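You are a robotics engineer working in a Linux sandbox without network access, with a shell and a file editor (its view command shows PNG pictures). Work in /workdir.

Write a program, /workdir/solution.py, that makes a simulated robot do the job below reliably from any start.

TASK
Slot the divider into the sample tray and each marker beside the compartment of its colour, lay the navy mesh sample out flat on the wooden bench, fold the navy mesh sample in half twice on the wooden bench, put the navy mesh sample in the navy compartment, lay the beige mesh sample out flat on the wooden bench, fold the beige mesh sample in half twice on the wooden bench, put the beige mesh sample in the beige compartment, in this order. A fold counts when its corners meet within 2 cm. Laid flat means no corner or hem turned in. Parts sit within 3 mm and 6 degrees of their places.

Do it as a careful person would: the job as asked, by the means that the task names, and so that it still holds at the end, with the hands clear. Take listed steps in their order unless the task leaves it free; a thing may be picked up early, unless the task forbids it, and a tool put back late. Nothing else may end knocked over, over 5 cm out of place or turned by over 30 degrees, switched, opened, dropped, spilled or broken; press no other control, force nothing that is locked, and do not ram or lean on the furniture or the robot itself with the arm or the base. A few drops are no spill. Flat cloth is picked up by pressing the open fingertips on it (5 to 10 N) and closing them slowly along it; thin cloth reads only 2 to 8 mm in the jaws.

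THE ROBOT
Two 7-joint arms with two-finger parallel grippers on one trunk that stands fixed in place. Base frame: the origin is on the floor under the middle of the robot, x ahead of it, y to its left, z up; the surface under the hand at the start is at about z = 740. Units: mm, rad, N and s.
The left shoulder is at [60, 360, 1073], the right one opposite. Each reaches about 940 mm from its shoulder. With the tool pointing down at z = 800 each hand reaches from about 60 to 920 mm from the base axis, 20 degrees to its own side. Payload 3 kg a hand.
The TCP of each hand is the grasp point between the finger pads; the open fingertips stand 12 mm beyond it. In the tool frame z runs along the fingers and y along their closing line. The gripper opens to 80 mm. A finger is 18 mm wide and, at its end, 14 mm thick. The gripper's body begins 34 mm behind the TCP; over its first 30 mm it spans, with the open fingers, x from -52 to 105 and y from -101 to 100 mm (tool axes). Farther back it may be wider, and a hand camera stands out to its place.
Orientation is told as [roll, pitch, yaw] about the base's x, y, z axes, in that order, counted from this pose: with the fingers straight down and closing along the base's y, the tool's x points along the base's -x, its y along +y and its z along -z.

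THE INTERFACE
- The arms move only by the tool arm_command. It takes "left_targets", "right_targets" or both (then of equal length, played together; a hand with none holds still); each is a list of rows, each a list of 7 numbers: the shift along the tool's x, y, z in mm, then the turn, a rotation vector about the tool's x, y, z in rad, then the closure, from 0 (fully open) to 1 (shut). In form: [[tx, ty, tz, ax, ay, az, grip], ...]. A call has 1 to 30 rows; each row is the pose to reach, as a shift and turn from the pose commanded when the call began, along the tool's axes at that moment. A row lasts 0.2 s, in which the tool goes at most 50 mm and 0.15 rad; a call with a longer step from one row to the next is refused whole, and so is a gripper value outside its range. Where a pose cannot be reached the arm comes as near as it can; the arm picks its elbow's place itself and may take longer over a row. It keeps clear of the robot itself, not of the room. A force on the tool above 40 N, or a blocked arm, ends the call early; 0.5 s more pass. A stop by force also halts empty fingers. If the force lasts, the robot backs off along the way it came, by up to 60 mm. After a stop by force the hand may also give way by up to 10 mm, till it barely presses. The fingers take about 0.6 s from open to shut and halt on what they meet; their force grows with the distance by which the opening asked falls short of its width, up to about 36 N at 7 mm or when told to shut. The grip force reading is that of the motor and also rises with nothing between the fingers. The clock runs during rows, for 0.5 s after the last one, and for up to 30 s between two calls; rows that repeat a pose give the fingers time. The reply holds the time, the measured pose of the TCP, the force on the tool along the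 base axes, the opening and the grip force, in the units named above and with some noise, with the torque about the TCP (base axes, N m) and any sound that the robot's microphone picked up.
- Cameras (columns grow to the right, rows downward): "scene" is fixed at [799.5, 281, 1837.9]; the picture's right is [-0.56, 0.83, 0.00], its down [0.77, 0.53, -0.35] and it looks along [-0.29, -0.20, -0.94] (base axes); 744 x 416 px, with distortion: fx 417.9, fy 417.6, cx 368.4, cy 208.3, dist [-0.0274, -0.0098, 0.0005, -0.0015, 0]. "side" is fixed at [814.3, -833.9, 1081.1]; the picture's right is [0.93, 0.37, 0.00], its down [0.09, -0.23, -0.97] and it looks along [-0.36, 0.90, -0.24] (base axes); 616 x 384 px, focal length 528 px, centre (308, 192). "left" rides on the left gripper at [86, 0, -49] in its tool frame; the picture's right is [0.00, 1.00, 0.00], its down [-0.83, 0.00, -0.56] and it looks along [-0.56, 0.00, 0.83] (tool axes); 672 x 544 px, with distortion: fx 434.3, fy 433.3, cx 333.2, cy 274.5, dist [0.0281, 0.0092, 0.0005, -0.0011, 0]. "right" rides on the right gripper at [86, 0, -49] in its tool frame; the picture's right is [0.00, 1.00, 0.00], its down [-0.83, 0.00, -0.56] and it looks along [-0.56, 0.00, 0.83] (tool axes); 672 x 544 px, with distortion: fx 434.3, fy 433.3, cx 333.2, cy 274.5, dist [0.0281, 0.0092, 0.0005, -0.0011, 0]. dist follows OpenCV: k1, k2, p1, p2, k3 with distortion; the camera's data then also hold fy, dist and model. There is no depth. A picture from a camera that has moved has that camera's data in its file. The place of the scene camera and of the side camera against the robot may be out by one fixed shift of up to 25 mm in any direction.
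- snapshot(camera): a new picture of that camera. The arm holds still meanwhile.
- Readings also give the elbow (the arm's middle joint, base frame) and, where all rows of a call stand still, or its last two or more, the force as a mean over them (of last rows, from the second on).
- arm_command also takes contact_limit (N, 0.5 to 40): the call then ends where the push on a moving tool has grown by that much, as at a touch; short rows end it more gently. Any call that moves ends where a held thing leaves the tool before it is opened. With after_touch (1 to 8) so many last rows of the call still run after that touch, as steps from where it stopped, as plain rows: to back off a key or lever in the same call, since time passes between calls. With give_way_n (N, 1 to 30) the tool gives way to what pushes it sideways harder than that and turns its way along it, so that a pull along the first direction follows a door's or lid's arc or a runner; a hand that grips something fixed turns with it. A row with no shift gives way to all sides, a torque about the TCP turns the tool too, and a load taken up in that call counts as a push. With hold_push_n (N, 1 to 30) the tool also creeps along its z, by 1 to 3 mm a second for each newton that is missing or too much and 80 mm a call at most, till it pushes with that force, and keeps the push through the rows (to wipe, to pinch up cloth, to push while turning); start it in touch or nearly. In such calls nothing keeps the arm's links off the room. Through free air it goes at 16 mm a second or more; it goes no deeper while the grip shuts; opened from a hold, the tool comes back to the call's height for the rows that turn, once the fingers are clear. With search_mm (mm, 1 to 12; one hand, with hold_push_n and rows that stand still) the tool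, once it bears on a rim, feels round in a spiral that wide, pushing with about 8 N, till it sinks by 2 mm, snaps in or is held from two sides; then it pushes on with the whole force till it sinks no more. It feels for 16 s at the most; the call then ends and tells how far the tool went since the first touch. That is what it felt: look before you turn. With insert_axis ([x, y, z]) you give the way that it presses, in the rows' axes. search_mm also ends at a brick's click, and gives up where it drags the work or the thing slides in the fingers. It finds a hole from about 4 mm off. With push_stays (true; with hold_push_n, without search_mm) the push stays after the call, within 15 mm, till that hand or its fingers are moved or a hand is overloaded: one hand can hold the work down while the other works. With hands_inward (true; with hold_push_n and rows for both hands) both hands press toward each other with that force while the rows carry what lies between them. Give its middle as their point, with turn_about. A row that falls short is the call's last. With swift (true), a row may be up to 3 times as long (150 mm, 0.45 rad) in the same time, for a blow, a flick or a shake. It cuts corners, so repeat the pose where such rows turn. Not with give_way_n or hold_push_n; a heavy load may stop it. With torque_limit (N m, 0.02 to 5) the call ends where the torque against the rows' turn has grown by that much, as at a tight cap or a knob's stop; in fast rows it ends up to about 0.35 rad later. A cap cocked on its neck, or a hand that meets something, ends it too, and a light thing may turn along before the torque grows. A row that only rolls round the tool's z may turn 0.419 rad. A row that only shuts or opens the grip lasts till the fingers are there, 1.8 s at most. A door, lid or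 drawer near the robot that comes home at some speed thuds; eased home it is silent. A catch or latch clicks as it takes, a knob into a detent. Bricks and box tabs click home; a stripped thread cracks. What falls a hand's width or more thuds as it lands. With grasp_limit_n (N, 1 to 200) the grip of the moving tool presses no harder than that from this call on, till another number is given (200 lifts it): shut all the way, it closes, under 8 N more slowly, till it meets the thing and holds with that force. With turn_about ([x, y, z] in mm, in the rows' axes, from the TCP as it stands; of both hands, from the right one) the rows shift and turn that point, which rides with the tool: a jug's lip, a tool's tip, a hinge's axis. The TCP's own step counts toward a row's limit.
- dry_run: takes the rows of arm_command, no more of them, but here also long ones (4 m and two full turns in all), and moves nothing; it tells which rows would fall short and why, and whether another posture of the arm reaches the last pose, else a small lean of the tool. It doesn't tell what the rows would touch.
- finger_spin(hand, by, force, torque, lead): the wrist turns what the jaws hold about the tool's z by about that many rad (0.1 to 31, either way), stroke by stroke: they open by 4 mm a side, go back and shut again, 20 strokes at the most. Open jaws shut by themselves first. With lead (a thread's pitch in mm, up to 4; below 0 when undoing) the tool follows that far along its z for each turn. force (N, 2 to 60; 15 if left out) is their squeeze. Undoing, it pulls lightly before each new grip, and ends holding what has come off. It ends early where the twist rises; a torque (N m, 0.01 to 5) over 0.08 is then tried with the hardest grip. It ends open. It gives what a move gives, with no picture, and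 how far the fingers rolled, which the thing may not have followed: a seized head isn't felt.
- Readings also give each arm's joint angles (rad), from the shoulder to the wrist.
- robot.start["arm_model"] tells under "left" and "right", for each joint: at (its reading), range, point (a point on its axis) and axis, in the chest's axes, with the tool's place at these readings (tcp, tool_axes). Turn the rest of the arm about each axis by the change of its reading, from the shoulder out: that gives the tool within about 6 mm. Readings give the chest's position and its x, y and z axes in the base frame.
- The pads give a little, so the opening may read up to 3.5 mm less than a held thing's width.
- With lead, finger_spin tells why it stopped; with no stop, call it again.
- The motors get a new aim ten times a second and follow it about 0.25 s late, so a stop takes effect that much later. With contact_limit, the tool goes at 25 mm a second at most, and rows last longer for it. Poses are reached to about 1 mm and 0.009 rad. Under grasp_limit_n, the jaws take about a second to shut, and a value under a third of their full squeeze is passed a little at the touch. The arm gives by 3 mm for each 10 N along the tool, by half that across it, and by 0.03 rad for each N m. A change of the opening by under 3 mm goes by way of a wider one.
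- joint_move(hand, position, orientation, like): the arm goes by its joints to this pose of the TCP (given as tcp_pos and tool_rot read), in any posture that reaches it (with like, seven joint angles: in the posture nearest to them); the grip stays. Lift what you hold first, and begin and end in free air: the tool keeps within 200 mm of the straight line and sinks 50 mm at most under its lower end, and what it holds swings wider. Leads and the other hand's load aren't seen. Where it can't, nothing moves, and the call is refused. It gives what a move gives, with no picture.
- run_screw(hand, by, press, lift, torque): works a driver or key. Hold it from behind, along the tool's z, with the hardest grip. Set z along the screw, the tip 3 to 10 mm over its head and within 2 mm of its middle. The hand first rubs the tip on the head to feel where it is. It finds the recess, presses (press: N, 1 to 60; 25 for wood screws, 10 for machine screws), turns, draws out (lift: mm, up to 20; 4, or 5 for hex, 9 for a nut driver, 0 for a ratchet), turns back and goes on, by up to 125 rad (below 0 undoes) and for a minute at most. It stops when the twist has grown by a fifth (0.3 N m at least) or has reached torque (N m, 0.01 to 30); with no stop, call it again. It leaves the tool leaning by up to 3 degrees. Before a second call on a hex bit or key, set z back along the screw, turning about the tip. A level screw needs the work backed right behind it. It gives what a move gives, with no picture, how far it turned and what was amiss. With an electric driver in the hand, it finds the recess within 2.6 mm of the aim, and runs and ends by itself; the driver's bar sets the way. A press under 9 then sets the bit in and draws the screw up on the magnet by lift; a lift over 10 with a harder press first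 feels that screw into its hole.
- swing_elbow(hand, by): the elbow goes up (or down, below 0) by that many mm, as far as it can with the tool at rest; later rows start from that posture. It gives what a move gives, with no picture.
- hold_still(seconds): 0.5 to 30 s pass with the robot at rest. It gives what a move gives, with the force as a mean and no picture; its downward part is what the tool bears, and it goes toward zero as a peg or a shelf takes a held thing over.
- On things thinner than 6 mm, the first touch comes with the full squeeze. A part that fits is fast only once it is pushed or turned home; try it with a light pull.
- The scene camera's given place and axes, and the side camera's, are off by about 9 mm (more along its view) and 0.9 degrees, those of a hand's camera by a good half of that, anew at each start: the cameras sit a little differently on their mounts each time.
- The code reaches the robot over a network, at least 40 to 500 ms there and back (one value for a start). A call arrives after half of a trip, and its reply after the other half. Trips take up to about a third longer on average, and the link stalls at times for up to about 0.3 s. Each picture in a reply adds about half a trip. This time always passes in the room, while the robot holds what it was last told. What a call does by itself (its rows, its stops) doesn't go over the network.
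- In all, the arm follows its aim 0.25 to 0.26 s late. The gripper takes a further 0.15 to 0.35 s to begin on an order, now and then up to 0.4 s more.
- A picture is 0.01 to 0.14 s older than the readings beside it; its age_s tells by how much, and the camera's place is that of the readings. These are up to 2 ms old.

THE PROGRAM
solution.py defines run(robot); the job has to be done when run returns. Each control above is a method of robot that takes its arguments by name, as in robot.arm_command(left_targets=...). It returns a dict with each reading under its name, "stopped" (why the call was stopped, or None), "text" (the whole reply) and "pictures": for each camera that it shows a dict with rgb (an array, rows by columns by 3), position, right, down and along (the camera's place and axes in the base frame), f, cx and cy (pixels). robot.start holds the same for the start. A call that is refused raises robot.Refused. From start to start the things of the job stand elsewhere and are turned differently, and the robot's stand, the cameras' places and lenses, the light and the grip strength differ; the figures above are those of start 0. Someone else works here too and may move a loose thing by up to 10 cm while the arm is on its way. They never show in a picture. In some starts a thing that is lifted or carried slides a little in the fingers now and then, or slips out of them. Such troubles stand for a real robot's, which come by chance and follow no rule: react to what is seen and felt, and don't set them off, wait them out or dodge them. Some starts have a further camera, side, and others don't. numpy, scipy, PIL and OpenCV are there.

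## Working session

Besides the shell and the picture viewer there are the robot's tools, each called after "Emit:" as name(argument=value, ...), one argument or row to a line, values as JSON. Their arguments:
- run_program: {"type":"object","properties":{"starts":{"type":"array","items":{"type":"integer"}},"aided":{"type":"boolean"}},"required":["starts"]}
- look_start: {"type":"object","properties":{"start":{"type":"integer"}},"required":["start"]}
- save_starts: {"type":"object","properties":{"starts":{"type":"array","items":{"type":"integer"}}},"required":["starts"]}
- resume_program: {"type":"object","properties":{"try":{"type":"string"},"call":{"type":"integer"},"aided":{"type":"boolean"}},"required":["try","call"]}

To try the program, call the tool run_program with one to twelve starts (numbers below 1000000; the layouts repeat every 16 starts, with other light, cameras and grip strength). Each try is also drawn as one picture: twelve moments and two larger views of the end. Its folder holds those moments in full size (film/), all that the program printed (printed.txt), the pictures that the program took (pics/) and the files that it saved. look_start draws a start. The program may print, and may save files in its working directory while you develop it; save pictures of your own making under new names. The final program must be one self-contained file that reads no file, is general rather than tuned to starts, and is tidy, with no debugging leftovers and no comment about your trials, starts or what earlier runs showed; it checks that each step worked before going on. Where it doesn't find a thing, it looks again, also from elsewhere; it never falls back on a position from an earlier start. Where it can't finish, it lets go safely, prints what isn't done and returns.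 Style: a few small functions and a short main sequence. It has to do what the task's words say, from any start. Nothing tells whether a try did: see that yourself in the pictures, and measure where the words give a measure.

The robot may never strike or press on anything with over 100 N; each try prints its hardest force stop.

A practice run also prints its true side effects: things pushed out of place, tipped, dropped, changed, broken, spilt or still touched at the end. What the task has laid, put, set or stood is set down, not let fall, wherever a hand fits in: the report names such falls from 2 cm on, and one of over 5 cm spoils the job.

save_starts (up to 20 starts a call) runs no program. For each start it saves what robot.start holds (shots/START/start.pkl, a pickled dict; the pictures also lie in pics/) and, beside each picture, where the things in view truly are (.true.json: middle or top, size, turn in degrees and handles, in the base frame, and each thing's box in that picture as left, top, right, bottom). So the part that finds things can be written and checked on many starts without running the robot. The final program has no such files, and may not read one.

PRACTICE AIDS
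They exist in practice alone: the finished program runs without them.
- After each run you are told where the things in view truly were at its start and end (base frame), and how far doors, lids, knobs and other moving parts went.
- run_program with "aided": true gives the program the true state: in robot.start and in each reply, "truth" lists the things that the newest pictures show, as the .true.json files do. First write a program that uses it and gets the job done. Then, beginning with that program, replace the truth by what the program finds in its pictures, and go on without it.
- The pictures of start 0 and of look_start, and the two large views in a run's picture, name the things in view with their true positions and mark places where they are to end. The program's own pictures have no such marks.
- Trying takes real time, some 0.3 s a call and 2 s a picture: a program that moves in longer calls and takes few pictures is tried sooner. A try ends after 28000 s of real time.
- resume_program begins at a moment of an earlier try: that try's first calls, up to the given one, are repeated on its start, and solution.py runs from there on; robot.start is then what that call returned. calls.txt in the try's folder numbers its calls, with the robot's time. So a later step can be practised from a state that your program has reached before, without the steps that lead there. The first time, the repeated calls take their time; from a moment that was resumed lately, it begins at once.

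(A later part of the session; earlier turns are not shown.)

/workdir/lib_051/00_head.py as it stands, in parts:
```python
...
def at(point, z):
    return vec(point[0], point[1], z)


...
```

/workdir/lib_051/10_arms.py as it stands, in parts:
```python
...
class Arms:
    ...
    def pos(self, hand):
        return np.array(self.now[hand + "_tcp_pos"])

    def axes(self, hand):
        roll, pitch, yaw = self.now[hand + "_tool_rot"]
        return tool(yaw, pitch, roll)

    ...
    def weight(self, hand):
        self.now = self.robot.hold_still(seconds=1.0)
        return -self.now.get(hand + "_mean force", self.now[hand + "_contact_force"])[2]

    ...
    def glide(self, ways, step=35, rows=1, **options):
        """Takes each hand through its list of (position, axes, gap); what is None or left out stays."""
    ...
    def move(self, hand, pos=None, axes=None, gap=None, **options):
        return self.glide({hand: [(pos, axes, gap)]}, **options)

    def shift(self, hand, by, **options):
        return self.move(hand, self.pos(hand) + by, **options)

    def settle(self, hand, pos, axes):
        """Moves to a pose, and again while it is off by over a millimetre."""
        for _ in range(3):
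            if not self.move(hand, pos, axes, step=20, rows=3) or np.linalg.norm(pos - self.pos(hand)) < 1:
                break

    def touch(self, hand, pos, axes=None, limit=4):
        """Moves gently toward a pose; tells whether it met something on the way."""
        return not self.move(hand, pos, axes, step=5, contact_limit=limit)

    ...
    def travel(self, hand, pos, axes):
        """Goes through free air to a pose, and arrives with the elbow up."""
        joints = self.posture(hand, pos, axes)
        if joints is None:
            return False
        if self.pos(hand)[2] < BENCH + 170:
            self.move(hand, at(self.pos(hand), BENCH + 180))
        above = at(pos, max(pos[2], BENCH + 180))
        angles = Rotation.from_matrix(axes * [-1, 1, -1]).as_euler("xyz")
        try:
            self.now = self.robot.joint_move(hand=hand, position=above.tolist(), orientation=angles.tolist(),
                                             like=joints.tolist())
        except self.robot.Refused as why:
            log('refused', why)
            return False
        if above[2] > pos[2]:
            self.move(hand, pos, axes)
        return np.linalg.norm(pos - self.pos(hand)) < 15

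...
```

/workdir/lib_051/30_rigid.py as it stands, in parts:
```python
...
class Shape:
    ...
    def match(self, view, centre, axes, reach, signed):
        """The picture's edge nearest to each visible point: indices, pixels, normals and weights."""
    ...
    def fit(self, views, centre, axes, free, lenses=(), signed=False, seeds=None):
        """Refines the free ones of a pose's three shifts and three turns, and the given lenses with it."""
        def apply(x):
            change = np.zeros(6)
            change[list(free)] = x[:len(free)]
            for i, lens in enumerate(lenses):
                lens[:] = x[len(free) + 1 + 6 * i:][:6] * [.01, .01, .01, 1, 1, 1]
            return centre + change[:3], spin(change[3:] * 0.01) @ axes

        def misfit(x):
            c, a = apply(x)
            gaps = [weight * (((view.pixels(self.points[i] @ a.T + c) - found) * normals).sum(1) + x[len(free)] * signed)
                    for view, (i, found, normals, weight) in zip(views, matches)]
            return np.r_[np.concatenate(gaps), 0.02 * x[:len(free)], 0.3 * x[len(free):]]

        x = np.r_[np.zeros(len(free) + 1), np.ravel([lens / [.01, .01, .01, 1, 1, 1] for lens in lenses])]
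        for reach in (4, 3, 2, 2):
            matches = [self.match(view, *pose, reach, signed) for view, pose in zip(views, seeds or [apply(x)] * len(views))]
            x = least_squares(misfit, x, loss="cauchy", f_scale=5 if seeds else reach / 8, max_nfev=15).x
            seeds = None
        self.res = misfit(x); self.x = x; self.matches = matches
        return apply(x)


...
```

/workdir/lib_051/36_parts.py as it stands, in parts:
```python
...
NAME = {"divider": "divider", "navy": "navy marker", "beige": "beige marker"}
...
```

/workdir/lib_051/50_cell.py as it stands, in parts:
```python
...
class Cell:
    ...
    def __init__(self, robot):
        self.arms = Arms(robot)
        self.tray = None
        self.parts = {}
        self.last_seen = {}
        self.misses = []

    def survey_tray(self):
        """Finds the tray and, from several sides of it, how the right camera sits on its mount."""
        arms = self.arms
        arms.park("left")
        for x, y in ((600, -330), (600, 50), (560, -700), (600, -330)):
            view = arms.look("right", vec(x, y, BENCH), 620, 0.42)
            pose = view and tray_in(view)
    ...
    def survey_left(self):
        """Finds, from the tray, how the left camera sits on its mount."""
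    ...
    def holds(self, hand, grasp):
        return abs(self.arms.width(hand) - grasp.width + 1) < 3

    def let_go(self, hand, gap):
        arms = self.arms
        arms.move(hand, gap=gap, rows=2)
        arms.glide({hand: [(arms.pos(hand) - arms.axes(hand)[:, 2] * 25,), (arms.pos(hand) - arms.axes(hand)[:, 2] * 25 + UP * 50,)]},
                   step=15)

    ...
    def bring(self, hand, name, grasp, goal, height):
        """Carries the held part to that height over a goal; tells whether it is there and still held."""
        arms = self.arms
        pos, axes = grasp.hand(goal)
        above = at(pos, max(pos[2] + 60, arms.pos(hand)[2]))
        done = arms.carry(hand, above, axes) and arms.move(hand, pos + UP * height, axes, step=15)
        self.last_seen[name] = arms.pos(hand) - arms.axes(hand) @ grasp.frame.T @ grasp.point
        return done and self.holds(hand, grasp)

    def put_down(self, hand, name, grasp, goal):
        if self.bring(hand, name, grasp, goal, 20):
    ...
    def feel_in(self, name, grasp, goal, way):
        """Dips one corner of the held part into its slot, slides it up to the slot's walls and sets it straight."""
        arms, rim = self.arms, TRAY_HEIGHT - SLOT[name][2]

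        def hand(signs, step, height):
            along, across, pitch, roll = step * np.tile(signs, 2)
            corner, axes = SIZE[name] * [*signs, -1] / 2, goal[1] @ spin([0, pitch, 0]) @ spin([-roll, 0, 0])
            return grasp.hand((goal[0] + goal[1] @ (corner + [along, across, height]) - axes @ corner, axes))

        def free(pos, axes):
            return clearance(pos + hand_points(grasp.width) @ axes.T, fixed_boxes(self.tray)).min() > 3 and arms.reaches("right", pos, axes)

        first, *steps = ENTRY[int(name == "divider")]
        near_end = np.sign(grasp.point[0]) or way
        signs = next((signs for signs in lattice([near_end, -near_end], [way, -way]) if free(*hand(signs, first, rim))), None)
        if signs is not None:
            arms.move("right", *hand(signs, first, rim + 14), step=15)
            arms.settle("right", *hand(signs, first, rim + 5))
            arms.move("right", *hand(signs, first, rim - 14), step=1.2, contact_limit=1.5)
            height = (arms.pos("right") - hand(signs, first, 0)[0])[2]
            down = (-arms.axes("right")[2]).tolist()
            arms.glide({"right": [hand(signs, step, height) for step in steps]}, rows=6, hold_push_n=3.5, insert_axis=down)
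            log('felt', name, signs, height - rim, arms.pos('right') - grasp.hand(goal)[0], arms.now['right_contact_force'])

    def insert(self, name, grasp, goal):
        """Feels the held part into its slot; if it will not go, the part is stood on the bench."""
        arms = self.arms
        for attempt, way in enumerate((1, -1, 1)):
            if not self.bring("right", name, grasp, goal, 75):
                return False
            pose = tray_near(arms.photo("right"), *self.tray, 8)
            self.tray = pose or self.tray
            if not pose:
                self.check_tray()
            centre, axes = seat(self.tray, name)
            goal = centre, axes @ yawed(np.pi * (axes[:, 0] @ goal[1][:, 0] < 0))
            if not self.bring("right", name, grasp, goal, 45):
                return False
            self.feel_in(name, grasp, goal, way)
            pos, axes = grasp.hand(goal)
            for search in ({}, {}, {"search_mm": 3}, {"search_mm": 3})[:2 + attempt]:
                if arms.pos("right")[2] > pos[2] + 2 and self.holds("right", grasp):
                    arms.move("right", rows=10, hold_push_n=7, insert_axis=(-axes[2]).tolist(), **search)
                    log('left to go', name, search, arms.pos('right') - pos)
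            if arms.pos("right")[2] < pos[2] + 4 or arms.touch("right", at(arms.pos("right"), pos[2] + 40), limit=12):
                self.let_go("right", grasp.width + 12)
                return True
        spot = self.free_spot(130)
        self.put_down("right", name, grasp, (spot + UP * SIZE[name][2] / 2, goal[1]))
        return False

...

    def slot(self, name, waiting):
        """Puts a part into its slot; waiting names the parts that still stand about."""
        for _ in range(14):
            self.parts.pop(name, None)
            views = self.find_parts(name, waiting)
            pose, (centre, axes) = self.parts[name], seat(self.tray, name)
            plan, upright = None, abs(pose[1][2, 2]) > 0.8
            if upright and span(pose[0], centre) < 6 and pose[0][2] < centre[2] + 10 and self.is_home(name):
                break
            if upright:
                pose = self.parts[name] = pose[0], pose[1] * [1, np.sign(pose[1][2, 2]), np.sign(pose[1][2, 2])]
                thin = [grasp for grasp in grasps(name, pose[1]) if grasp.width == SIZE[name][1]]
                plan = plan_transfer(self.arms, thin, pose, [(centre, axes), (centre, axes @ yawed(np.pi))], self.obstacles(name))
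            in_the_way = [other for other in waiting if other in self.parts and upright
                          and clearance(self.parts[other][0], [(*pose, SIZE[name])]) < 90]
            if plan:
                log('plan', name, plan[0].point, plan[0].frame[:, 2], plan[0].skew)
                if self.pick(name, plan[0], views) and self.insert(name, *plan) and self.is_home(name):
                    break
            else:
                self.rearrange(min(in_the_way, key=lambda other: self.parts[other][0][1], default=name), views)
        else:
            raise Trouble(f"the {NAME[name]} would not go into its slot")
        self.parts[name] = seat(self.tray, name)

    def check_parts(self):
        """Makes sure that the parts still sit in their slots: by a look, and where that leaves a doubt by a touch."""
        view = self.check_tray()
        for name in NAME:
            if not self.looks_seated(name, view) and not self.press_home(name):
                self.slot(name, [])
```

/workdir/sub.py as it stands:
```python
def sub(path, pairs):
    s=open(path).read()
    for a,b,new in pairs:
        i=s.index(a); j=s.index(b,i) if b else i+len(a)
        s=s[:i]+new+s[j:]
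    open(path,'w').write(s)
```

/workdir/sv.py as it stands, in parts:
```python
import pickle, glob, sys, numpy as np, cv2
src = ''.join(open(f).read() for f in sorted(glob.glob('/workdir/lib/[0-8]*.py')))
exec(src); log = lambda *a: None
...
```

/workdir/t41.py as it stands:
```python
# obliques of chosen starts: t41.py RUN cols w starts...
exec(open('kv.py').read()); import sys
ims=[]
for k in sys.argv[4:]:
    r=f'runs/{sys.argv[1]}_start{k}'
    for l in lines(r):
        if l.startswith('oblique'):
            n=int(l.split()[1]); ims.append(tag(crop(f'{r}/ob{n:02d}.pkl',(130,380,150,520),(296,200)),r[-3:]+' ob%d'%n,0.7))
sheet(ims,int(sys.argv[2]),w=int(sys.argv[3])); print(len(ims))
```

View /workdir/v/a.png

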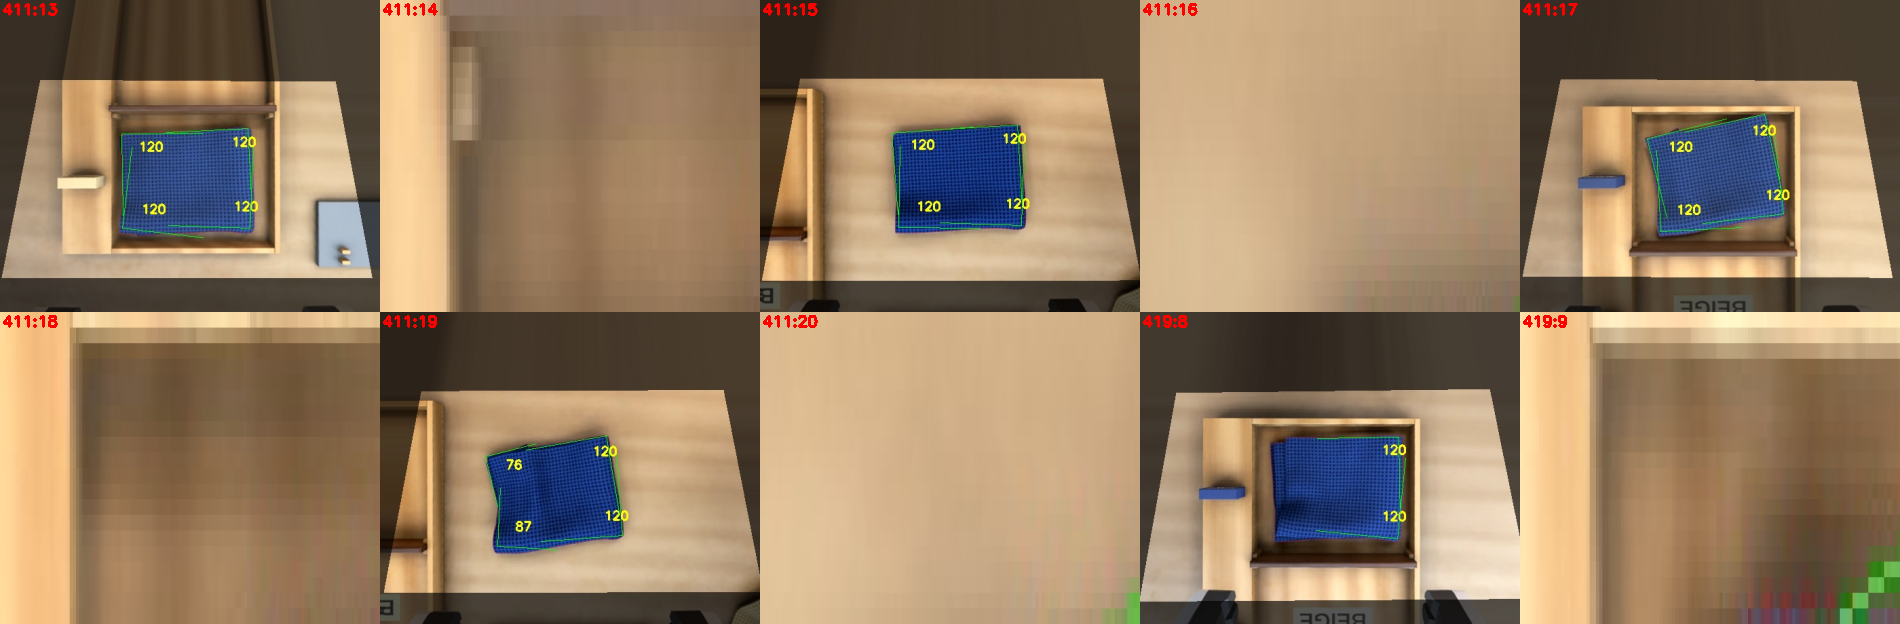

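```bash
cd /workdir && grep -h "^inspect" runs/05[12]_start*/log.txt | python3 -c "
import sys,re
R=[]
for l in sys.stdin:
    m=re.search(r'inspect (\d).*beyond \[(.*?), (.*?)\].*hump (-?\d+) z (-?\d+) (-?\d+)',l); R.append([float(x) for x in m.groups()])
for n in (2,4):
    print(n, sorted((int(r[4]-r[5]),int(r[3])) for r in R if r[0]==n and r[3]<=15)[::-1][:30], sum(r[0]==n and r[3]<=15 for r in R))
"; grep -c "^spring" runs/052_start{411,426,439}/log.txt; for s in 411 426 439; do grep -E "^(spring|SHUTTLE)" runs/052_start$s/log.txt | cut -c1-22 | tr '\n' ' '; echo; done; python3 t41.py 052 6 316 410 419 423 435 442 443
```

```text
2 [(3, 9), (3, 7), (2, 11), (2, 7), (2, 7), (2, 6), (2, 6), (2, 6), (2, 6), (2, 6), (2, 4), (2, 3), (1, 8), (1, 7), (1, 7), (1, 7), (1, 7), (1, 7), (1, 7), (1, 7), (1, 6), (1, 6), (1, 6), (1, 6), (1, 6), (1, 6), (1, 6), (1, 5), (1, 5), (1, 5)] 74
4 [(11, 14), (10, 15), (10, 14), (10, 14), (9, 12), (8, 13), (7, 14), (7, 11), (6, 8), (5, 11), (4, 15), (4, 13), (4, 9), (4, 7), (4, 7), (3, 11), (3, 10), (3, 9), (3, 9), (3, 9), (3, 8), (3, 5), (3, 5), (2, 12), (2, 11), (2, 10), (2, 9), (2, 8), (2, 8), (2, 8)] 91
runs/052_start411/log.txt:13
runs/052_start426/log.txt:10
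runs/052_start439/log.txt:9
spring [0.0, 0.2] spring [0.0, 0.4] spring [4.7] spring [0.0] spring [16.0] spring [0.0] SHUTTLE D 2 6.0 [10.26 spring [0.0] SHUTTLE D 3 0.0 [7.2,  spring [0.0] SHUTTLE D 4 6.0 [12.23 spring [16.1] spring [3.6] spring [4.3] spring [3.3] SHUTTLE D 5 0.0 [20.39 spring [9.0] 
spring [0.1, 0.0] spring [0.0, 0.1] spring [4.7] spring [0.0] spring [0.1] SHUTTLE D 2 6.0 [0.29, spring [2.0] SHUTTLE D 3 0.0 [-1.85 spring [0.3] SHUTTLE D 4 6.0 [-2.77 spring [0.2] SHUTTLE D 5 0.0 [-0.8, spring [13.9] spring [0.0] SHUTTLE D 6 6.0 [-2.64 
spring [0.3, 0.1] spring [0.0, 0.0] spring [4.9] spring [2.4] spring [0.1] spring [0.0] SHUTTLE D 2 6.0 [3.54, spring [0.0] SHUTTLE D 3 0.0 [21.66 spring [0.0] SHUTTLE D 4 6.0 [14.23 spring [0.3] SHUTTLE D 5 0.0 [27.15 
23
```

View /workdir/v/a.png

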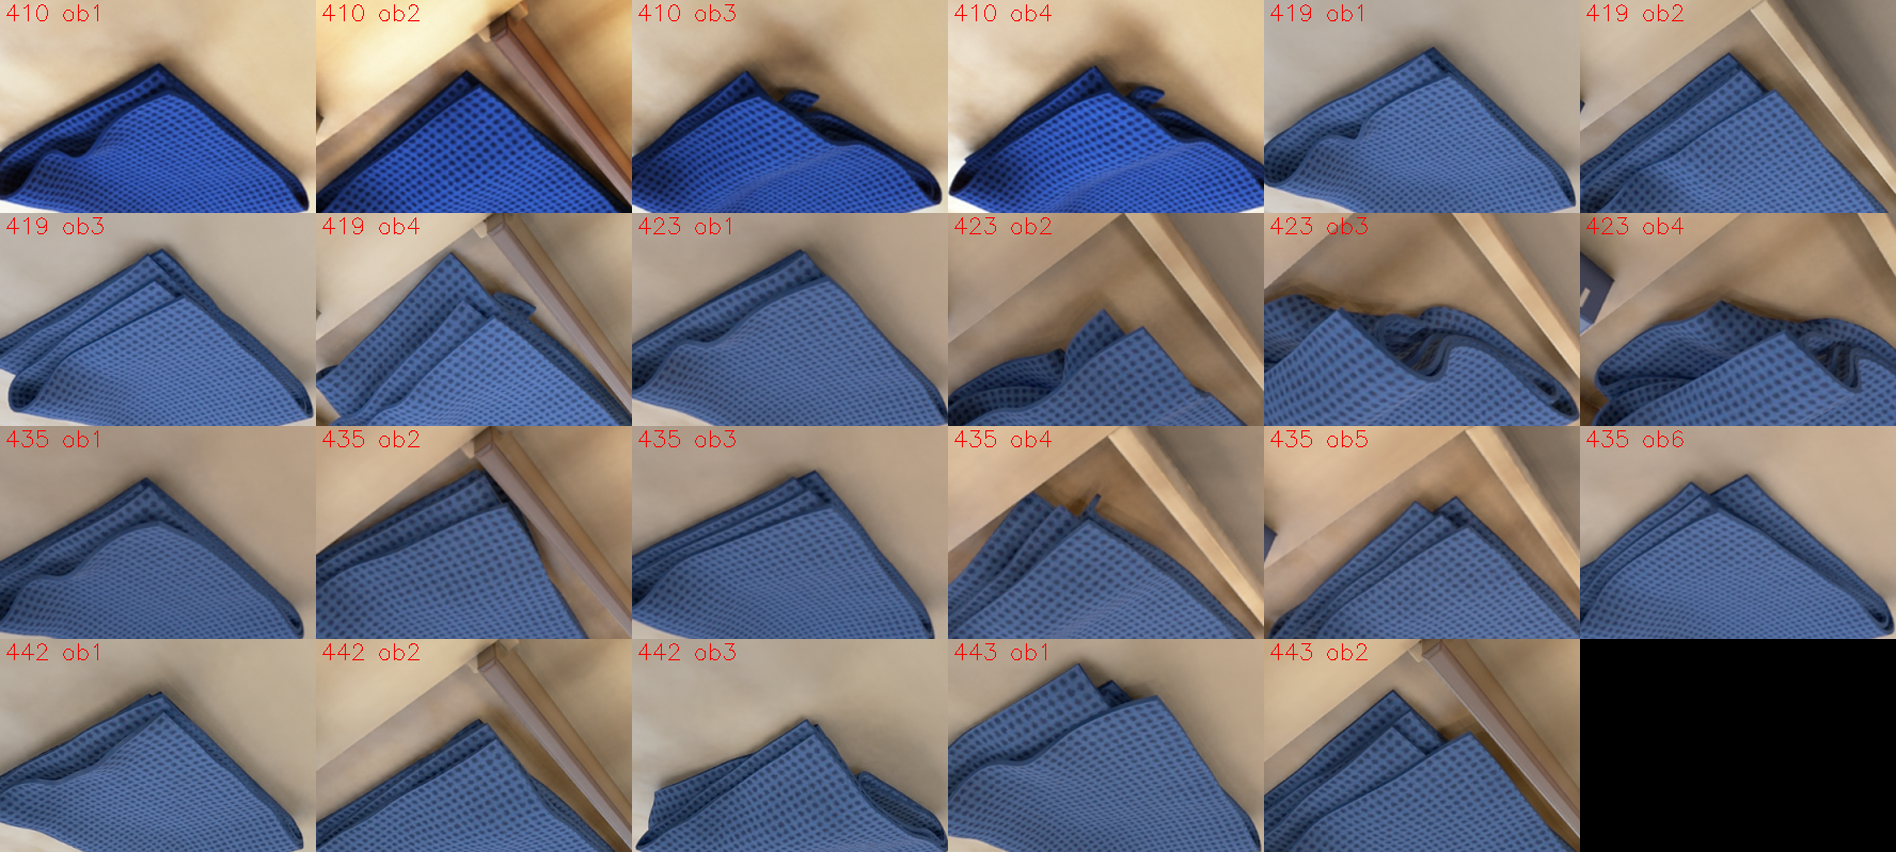

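```bash
cd /workdir; cp -r lib lib_052; python3 sq.py 051 | cut -c1-400; grep -vE "^  #" runs/051_start342/log.txt | sed -n '/STOWED navy/,$p' | grep -E "^(see|lay|SNAG|drag|taut)" | cut -c1-110 | head -60
```

```text
== 336 R938 w[6.3,5.5] t[4.6,5.2] h-1[4.5,4.6] 
  FLAT-navy@1247[4.9,5.0] STRIP+[11.6] STACK+[17.0] stow[19.8] stow STOWED@1745
  d[4.5] w[4.9,4.7] t[7.1,5.5] 
  FLAT-beige@2046[5.4,5.0] STRIP+[12.0] STACK+[17.5] stow STOWED@2403
  DONE 2423.096
== 337 R396 w[4.9,4.5] t[8.7,4.6] w[5.8,4.5] 
  FLAT-navy@790[4.2,4.5] STRIP+[11.1] STACK+[16.6] stow[23.1] stow[19.2] stow d[4.4] d[9.0] d[4.8] w[0.0,8.8] w[0.0,9.4] w[1.1,9.8] w[0.0,10.4] w[8.6,10.6] w[4.4,13.1] t[0.0,0.1] h-1[39.8,39.4] h-1[1.1,0.0] h-1[0.9,0.1] h-1[0.0,0.0] h-1[0.0,0.1] h-1[0.1,0.1] h-1[0.2,0.1] h-1[0.0,0.1] h-1[0.1,0.0] h-1[0.2,0.1] t[5.5,10.6] h-1[4.3,4.2] 
  FLAT-navy@2939[4.3,4.5] STRIP+[11.0] STACK+ DONE 3159.297
== 338 R349 w[4.7,4.7] t[0.0,4.7] w[0.0,4.6] t[7.9,8.5] w[4.2,8.5] w[4.4,4.3] d[4.3] w[3.2,7.8] t[8.7,4.6] t[6.5,4.2] h-1[4.1,3.9] 
  FLAT-navy@1647[4.0,4.6] STRIP+[8.1] STACK+[14.5] stow STOWED@2080
  d[4.5] w[4.7,4.1] t[4.0,8.1] t[8.1,3.9] 
  FLAT-beige@2438[4.4,4.5] STRIP+[8.5] STACK+[16.4] stow STOWED@2762
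  DONE 2770.509
== 339 R325 w[6.2,6.3] h-1[4.3,4.7] 
  FLAT-navy@634[6.3,4.8] STRIP+[10.4] STACK+[15.1] stow[19.6] stow STOWED@1099
  d[6.3] h1[5.3,4.9] 
  FLAT-beige@1256[4.4,4.5] STRIP+[10.6] STACK+[16.1] stow[19.8] stow[17.9] stow STOWED@1916
  DONE 1925.439
== 340 R364 w[4.8,4.7] t[8.0,4.8] w[5.2,4.1] t[6.6,4.3] h-1[4.1,4.0] 
  FLAT-navy@1001[4.2,4.4] STRIP+[9.1] STACK+[15.8] stow STOWED@1422
  d[4.3] w[2.2,7.8] w[4.4,6.7] 
  FLAT-beige@1701[4.2,4.2] STRIP+[8.9] STACK+[16.6] stow STOWED@2141
  DONE 2151.702
== 341 R345 w[6.2,5.0] t[0.0,8.4] t[7.8,7.8] w[0.0,6.0] t[7.5,8.0] h-1[0.0,0.0] h-1[1.7,0.0] h-1[39.8,47.8] t[5.9,6.9] d[7.7] d[6.9] t[4.7,7.7] t[11.0,7.2] h-1[4.5,4.3] 
  FLAT-navy@1692[5.5,5.3] STRIP+[9.8] STACK+[16.0] stow STOWED@2106
  d[4.9] h-1[7.2,4.6] 
  FLAT-beige@2302[4.5,4.2] STRIP+[10.6] STACK+[16.5] stow[12.8][16.4] stow STOWED@2758
  DONE 2765.466
== 342 R547 w[4.3,4.3] t[7.2,8.0] w[8.5,4.6] w[0.0,0.9] w[0.0,3.6] w[7.5,4.3] w[9.2,0.2] w[4.4,6.4] d[4.0] t[6.3,4.0] 
  FLAT-navy@1704[4.3,4.3] STRIP+[9.6] STACK+[14.7] stow STOWED@2111
  h-1[4.5,4.3] h-1[4.5,5.1] h1[4.4,3.2] SNAG right SNAG right w[4.1,9.5] w[2.5,0.0] d[0.0] d[0.2] d[4.3] w[7.1,3.2] h-1[9.4,5.4] t[11.7,12.2] w[4.3,4.3] w[3.9,4.7] d[4.4] t[9.0,0.3] t[9.5,9.7] w[4.5,10.7] t[4.3,4.4] 
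  FLAT-beige@3957[4.2,4.7] STRIP+[9.4] STACK+
== 343 R365 w[5.6,4.5] h-1[4.2,4.3] 
  FLAT-navy@646[4.6,4.1] STRIP+[11.1] STACK+[16.0] stow STOWED@1038
  d[4.2] h-1[6.0,4.6] 
  FLAT-beige@1236[4.3,4.5] STRIP+[10.9] STACK+[18.1] stow[17.8] stow[17.9] stow d d d d[4.8] w[4.6,6.0] t[8.3,4.5] h-1[0.3,5.4] h-1[0.2,5.7] w[6.7,5.2] t[6.3,8.8] w[5.1,4.5] w[4.5,7.0] d[5.1] w[12.3,6.6] w[5.5,0.0] h-1[4.1,4.4] h1[4.2,7.5] 
  FLAT-beige@3121[4.4,4.4] STRIP+[11.5] STACK+[17.6] stow[22.7] stow[18.9] stow d[12.1] d d[8.1] w[6.9,8.6] w[8.2,5.5] w[5.4,5.5] w[4.4,6.4] d
== 344 R329 w[4.5,4.3] t[0.0,6.8] w[0.0,5.2] t[8.8,8.2] w[3.1,8.4] h-1[4.1,4.5] 
  FLAT-navy@989[5.0,4.0] STRIP+[9.7] STACK+[12.7][11.8][15.4] stow STOWED@1511
  d[4.4] h1[4.5,4.5] 
  FLAT-beige@1702[4.4,4.4] STRIP+[9.5] STACK+[15.5] stow STOWED@2119
  DONE 2127.953
== 345 R416 w[5.7,4.6] t[9.0,18.4] w[4.4,3.3] w[6.0,6.3] h-1[0.1,0.2] h-1[4.4,4.6] 
  FLAT-navy@1095[4.9,4.5] STRIP+[11.9] STACK+[16.9] stow STOWED@1474
  d[4.5] h-1[4.2,4.7] 
  FLAT-beige@1686[5.5,4.3] STRIP+[11.4] STACK+[16.4] stow[14.3] stow[16.5] stow d[0.1] d[0.1] d[12.3] d[10.3] w[10.4,7.1] w[7.8,6.6] w[12.4,0.0] w[11.3,0.1] w[15.5,15.3] w[7.1,4.6] d[7.8] d[3.2] w[6.6,7.0] t[4.4,4.5] h-1[4.8,4.7] 
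  FLAT-beige@3601[4.6,4.3] STRIP+[11.7] STACK+[16.9] stow[18.0] stow STOWED@3981
  DONE 3989.953
== 346 R415 w[6.3,4.4] h-1[4.4,4.8] 
  FLAT-navy@696[6.2,4.4] STRIP+[11.6] STACK+[16.5] stow STOWED@1082
  d[4.5] h1[4.4,4.8] 
  FLAT-beige@1270[4.1,6.6] STRIP+[10.6] STACK+[16.9] stow[22.3] stow[23.2] stow d[5.5] w[6.2,3.5] t[7.5,0.0] t[6.9,11.2] h-1[4.5,4.2] 
  FLAT-beige@2448[4.4,4.6] STRIP+[10.9] STACK+[15.6] stow STOWED@2758
  DONE 2766.995
== 347 R495 w[6.7,4.6] h-1[4.4,4.2] 
  FLAT-navy@775[4.5,4.7] STRIP+[10.5] STACK+[17.3] stow STOWED@1125
  d[4.6] h1[4.6,4.7] 
  FLAT-beige@1298[4.4,4.7] STRIP+[11.1] STACK+[13.7][21.3] stow STOWED@1750
  DONE 1758.86
see s19 beige 60100 True [731.0, 174.0] 337 244 99.3 [120, 60, 120] 
lay hem -1 0
taut False 237.545 268.419
see s20 beige 82272 False [576.0, -160.0] 388 252 90.0 [56, 80, 82] 
see s21 beige 82338 True [579.0, -161.0] 388 259 89.3 [47, 81, 81] 
lay hem -1 0
taut True 260.332 268.481
see s22 beige 88352 True [455.0, -189.0] 385 297 83.6 [81, 120, 120] 
lay hem 1 0
SNAG right
SNAG right
see s23 beige 38602 False [574.0, -25.0] 287 180 45.0 [65, 72] 
see s24 beige 41171 True [579.0, -19.0] 299 187 51.3 [64, 68, 82] 
lay wide 0 0
taut True 225.892 295.7
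see s25 beige 30985 True [544.0, -139.0] 351 141 89.4 [53, 76] 
lay wide 0 0
see s26 beige 32653 True [540.0, -143.0] 368 144 92.4 [45, 81] 
lay drag 0 0
drag right False [513.53, -94.42, 756.14] [470.75, 23.2, 768.0]
see s27 beige 32955 True [539.0, -146.0] 367 141 92.3 [48, 80] 
lay drag 0 0
drag right False [510.15, -97.79, 758.72] [470.75, 23.2, 768.0]
see s28 beige 33039 True [541.0, -147.0] 367 140 91.2 [49, 82] 
lay drag 0 0
drag left False [579.78, 4.03, 743.16] [470.75, -316.8, 768.0]
see s29 beige 62967 True [459.0, -171.0] 432 217 68.8 [75, 120, 68] 
lay wide 0 0
taut True 349.982 428.401
see s30 beige 65423 True [517.0, -110.0] 439 254 88.1 [120, 55] 
lay hem -1 0
see s31 beige 64961 True [519.0, -101.0] 429 248 83.0 [120] 
lay thread 0 7
taut True 221.997 220.407
see s32 beige 75715 True [529.0, -152.0] 301 287 9.3 [120, 120, 120] 
lay wide 0 0
taut True 297.735 406.003
see s33 beige 56361 True [595.0, -168.0] 299 283 46.8 [120, 68, 96] 
lay wide 0 0
taut True 257.903 272.607
see s34 beige 112640 False [450.0, -152.0] 392 302 3.4 [120, 120, 120] 
lay drag 0 1115
drag right False [288.94, -278.48, 743.48] [470.75, 23.2, 768.0]
see s35 beige 57390 True [479.0, -160.0] 415 235 123.6 [61, 61, 51] 
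lay thread 0 133
see s36 beige 56484 True [480.0, -163.0] 410 233 124.4 [59, 63, 47] 
lay thread 0 25
taut True 215.076 219.901
see s37 beige 59434 True [578.0, -142.0] 368 229 122.5 [120] 
lay wide 0 4
taut True 285.257 314.601
see s38 beige 65928 False [568.0, -190.0] 377 247 106.1 [120, 100] 
see s39 beige 66155 True [567.0, -190.0] 378 248 106.0 [73, 120, 120] 
lay thread 0 217
taut True 255.487 276.405
see s40 beige 112066 True [476.0, -155.0] 380 303 90.6 [120, 120, 120, 120] FLAT
see s44 beige 29193 True [478.0, -183.0] 194 155 86.8 [120, 120, 120] 
```

```bash
cd /workdir && cat sub.py mk.sh; cat t44.py | head -60; cat fake.py | head -70
```

```text
def sub(path, pairs):
    s=open(path).read()
    for a,b,new in pairs:
        i=s.index(a); j=s.index(b,i) if b else i+len(a)
        s=s[:i]+new+s[j:]
    open(path,'w').write(s)
#!/bin/bash
cd /workdir; cat lib/00_head.py lib/dev.py $(ls lib/[1-8]*.py) $1 > solution.py; python3 -c "import ast;ast.parse(open('solution.py').read())"
exec(open('/workdir/kv.py').read()); from fake import Fake
NOB=[0]; keep=lambda *a:None; oblique=lambda *a:None; guarded=lambda f:f; startno=lambda:403
exec(open('exp/h1.py').read())
for k,n,c,front,ty in ((343,36,'beige',313,-400),(342,34,'beige',263,-544),(341,7,'navy',265,-350),(337,25,'navy',313,-445),(343,24,'beige',313,-400),(343,40,'beige',313,-400)):
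    s=smp(f'runs/051_start{k}/s{n:02d}',c,330,743)
    r=Fake(globals(),3,4.5); r.t0=0; ce=Cell(r); ce.tray=(vec(front+286,ty,740),np.eye(3)); ce.check_tray=lambda:None; ce.parts={n:seat(ce.tray,n) for n in NAME}
    Folder.find_front=lambda s,b:front; f=Folder(ce); f.still_there=lambda *a:True
    seq=iter([s,s]); f.see=lambda *a:next(seq); txt=[]; log=lambda *a: txt.append(a[:2]) if a[0][:3] in('lay','pin','HIG') else None
    try: f.lay_flat(c)
    except StopIteration: pass
    print(k,n,len(s.long_hems()),txt,r.bad)
r.width=16; f.see=lambda *a:s; log=lambda *a:None
for v in 'ABCD':
    hump=iter([1,1,0]*9); f.inspect=lambda colour,lower,legs,*a:OpenEnd(lower,legs,vec(0,0),vec(0,0),next(hump))
    shuttle(f,'navy',OpenEnd(vec(450,-130,755),np.eye(3)[:2],0,0,0),v*4); print(v,r.bad)
# offline smoke test: perfect kinematics, canned pictures
import pickle, numpy as np
class Fake:
    class Refused(Exception): pass
    def __init__(s, G, n=3, width=8):
        s.G=G; s.start=pickle.load(open(f'/workdir/shots/{n}/start.pkl','rb')); s.now=dict(s.start); s.arms=G['Arms'](s); s.width=width; s.calls=0; s.bad=[]
    def put(s,h,p,A):
        s.now[h+'_tcp_pos']=list(p); s.now[h+'_tool_rot']=list(s.G['Rotation'].from_matrix(A*[-1,1,-1]).as_euler('xyz'))
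        j=s.arms.posture(h,p,A)
        if j is None: s.bad.append((s.calls,h,np.round(p).tolist(),np.round(A[:,2],2).tolist()))
        else: s.now[h+'_joint angles']=list(j)
    def out(s): s.calls+=1; s.now.update(stopped=None,text='',time=s.calls); s.arms.now=s.now; return dict(s.now)
    def arm_command(s,**k):
        s.arms.now=s.now
        for h in ('left','right'):
            rows=k.get(h+'_targets')
            if rows:
                R=np.array(rows,float); assert 1<=len(R)<=30 and np.isfinite(R).all(); import json; json.dumps(k)
                d=np.diff(np.r_[np.zeros((1,7)),R],axis=0); assert np.linalg.norm(d[:,:3],axis=1).max()<=50, d; 
                Q=[np.eye(3)]+[s.G['spin'](r[3:6]) for r in R]; assert max(np.linalg.norm(s.G['turn_of'](a.T@b)) for a,b in zip(Q,Q[1:]))<=0.15
                p,A=s.arms.pos(h),s.arms.axes(h); s.put(h,p+A@R[-1,:3],A@Q[-1]); s.now[h+'_grip_width']=max(80*(1-R[-1,6]),s.width)
        return s.out()
    def joint_move(s,hand,position,orientation,like): s.put(hand,np.array(position),s.G['tool'](*orientation[::-1])); return s.out()
    def hold_still(s,seconds): return s.out()
    def snapshot(s,camera):
        o=s.out(); p=dict(s.start['pictures'][camera]); A=s.arms.axes(camera)
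        p.update(position=s.arms.pos(camera)+A@[86,0,-49],right=A[:,1],down=A@[-.83,0,-.56],along=A@[-.56,0,.83]); o['pictures']={camera:p}; return o
```

```bash
cd /workdir && mkdir -p fin && python3 - <<'E'
import re,glob,os
for f in sorted(glob.glob('lib/[0-8]*.py')):
    out=[]; L=open(f).read().split('\n'); i=0
    while i<len(L):
        l=L[i]
        if re.match(r'\s*(log|show|oblique|keep)\(',l):
            s=l
            while s.count('(')>s.count(')'): i+=1; s+=L[i]
        elif 'self.res = misfit' in l: pass
        else: out.append(l)
        i+=1
    open('fin/'+os.path.basename(f),'w').write('\n'.join(out).rstrip('\n')+'\n\n\n')
from sub import sub
sub('fin/10_arms.py',[("except self.robot.Refused as why:",None,"except self.robot.Refused:"),
 ("    def shift(self, hand, by","    def settle",""),
 ('return -self.now.get(hand + "_mean force", self.now[hand + "_contact_force"])[2]',None,'return -self.now.get(hand + "_mean force", self.now[hand + "_contact_force"])[2]')])
sub('fin/50_cell.py',[
("        self.misses = []\n\n    def survey_tray",None,"        self.misses = []\n        self.loose = list(NAME)     # the parts that still stand about\n\n    def survey(self):\n        self.survey_tray()\n        self.survey_left()\n\n    def survey_tray"),
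('''        """Dips one corner of the held part into its slot, slides it up to the slot's walls and sets it straight."""''',None,
'''        """Dips one corner of the held part into its slot, slides it up to the slot's walls and sets it straight.

        Returns how much earlier than expected it touched, as it does when it has slid in the fingers.
        """'''),
("        if signs is not None:\n","    def insert(",'''        if signs is None:
            return 0
        arms.move("right", *hand(signs, first, rim + 14), step=15)
        arms.settle("right", *hand(signs, first, rim + 5))
        arms.move("right", *hand(signs, first, rim - 14), step=1.2, contact_limit=1.5)
        height = (arms.pos("right") - hand(signs, first, 0)[0])[2]
        down = (-arms.axes("right")[2]).tolist()
        arms.glide({"right": [hand(signs, step, height) for step in steps]}, rows=6, hold_push_n=3.5, insert_axis=down)
        return max(0, height - rim + 3)

'''),
('''            self.feel_in(name, grasp, goal, way)
''','''                self.let_go("right", grasp.width + 12)''','''            pos, axes = grasp.hand(goal)
            home = pos[2] + self.feel_in(name, grasp, goal, way)
            for search in ({}, {}, {"search_mm": 3}, {"search_mm": 3})[:2 + attempt]:
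                if arms.pos("right")[2] > home + 2 and self.holds("right", grasp):
                    arms.move("right", rows=10, hold_push_n=7, insert_axis=(-axes[2]).tolist(), **search)
            if arms.pos("right")[2] < home + 4 or arms.touch("right", at(arms.pos("right"), home + 40), limit=12):
'''),
('''    def slot(self, name, waiting):
''','''        for _ in range(14):''','''    def slot(self, name):
        """Puts a part into its slot and makes sure that it sits there."""
        waiting = self.loose = [other for other in self.loose if other != name]
'''),
("self.slot(name, [])",None,"self.slot(name)"),
])
E
grep -n "shift(" lib/*.py | head; grep -h "^felt" runs/05[012]_start*/log.txt | awk '{print $2, int($5+100.5)-100}' | sort | uniq -c | sort -k2,2 -k3,3n | tr '\n' ';'; grep -B6 -A3 "felt beige \[1, 1\] 5.718" runs/052_start407/log.txt | cut -c1-200
```

```text
lib/10_arms.py:99:    def shift(self, hand, by, **options):
      2 beige -5;      9 beige -4;      8 beige -3;      4 beige -2;      1 beige -1;      1 beige 5;      4 beige 6;      1 beige 7;      2 divider -11;      1 divider -10;      1 divider -8;      6 divider -7;      5 divider -6;      1 divider -5;      5 divider -4;      2 divider -3;      1 divider -2;      1 navy -5;      5 navy -4;      5 navy -3;      9 navy -2;      3 navy -1;      1 navy 0;      1 navy 5;      2 navy 6;  #175 arm_c 1s t=284  r [694.3, -513.5, 821.2] f[0.6, 0.2, 0.4] w13.1
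  #176 arm_c 1s t=286  r [693.1, -512.0, 813.4] f[-2.2, 0.7, 4.0] w13.1
  #177 arm_c 2s t=287  r [694.1, -513.0, 813.1] f[-2.1, 0.6, 6.7] w13.1
  #178 arm_c 2s t=288  r [694.4, -513.8, 812.6] f[-2.4, -1.8, 9.3] w13.1
  #179 arm_c 1s t=289 stopped in row 1 (right hand): the force on the tool changed by as much as was asked; the commanded pose now lies on the row's line, as far along as the tool go r [694.7, -513.2,
  #180 arm_c 8s t=294  r [695.2, -510.8, 806.2] f[3.5, -3.0, 0.6] w13.1
felt beige [1, 1] 5.718 [-2.49, 2.3, 17.2] [3.5, -3.0, 0.6]
  #181 arm_c 4s t=297  r [695.5, -510.3, 799.4] f[1.4, -2.0, 6.7] w13.1
left to go beige {} [-2.19, 2.8, 10.4]
  #182 arm_c 3s t=299  r [695.7, -509.6, 798.5] f[0.5, 0.2, 8.3] w13.1
```

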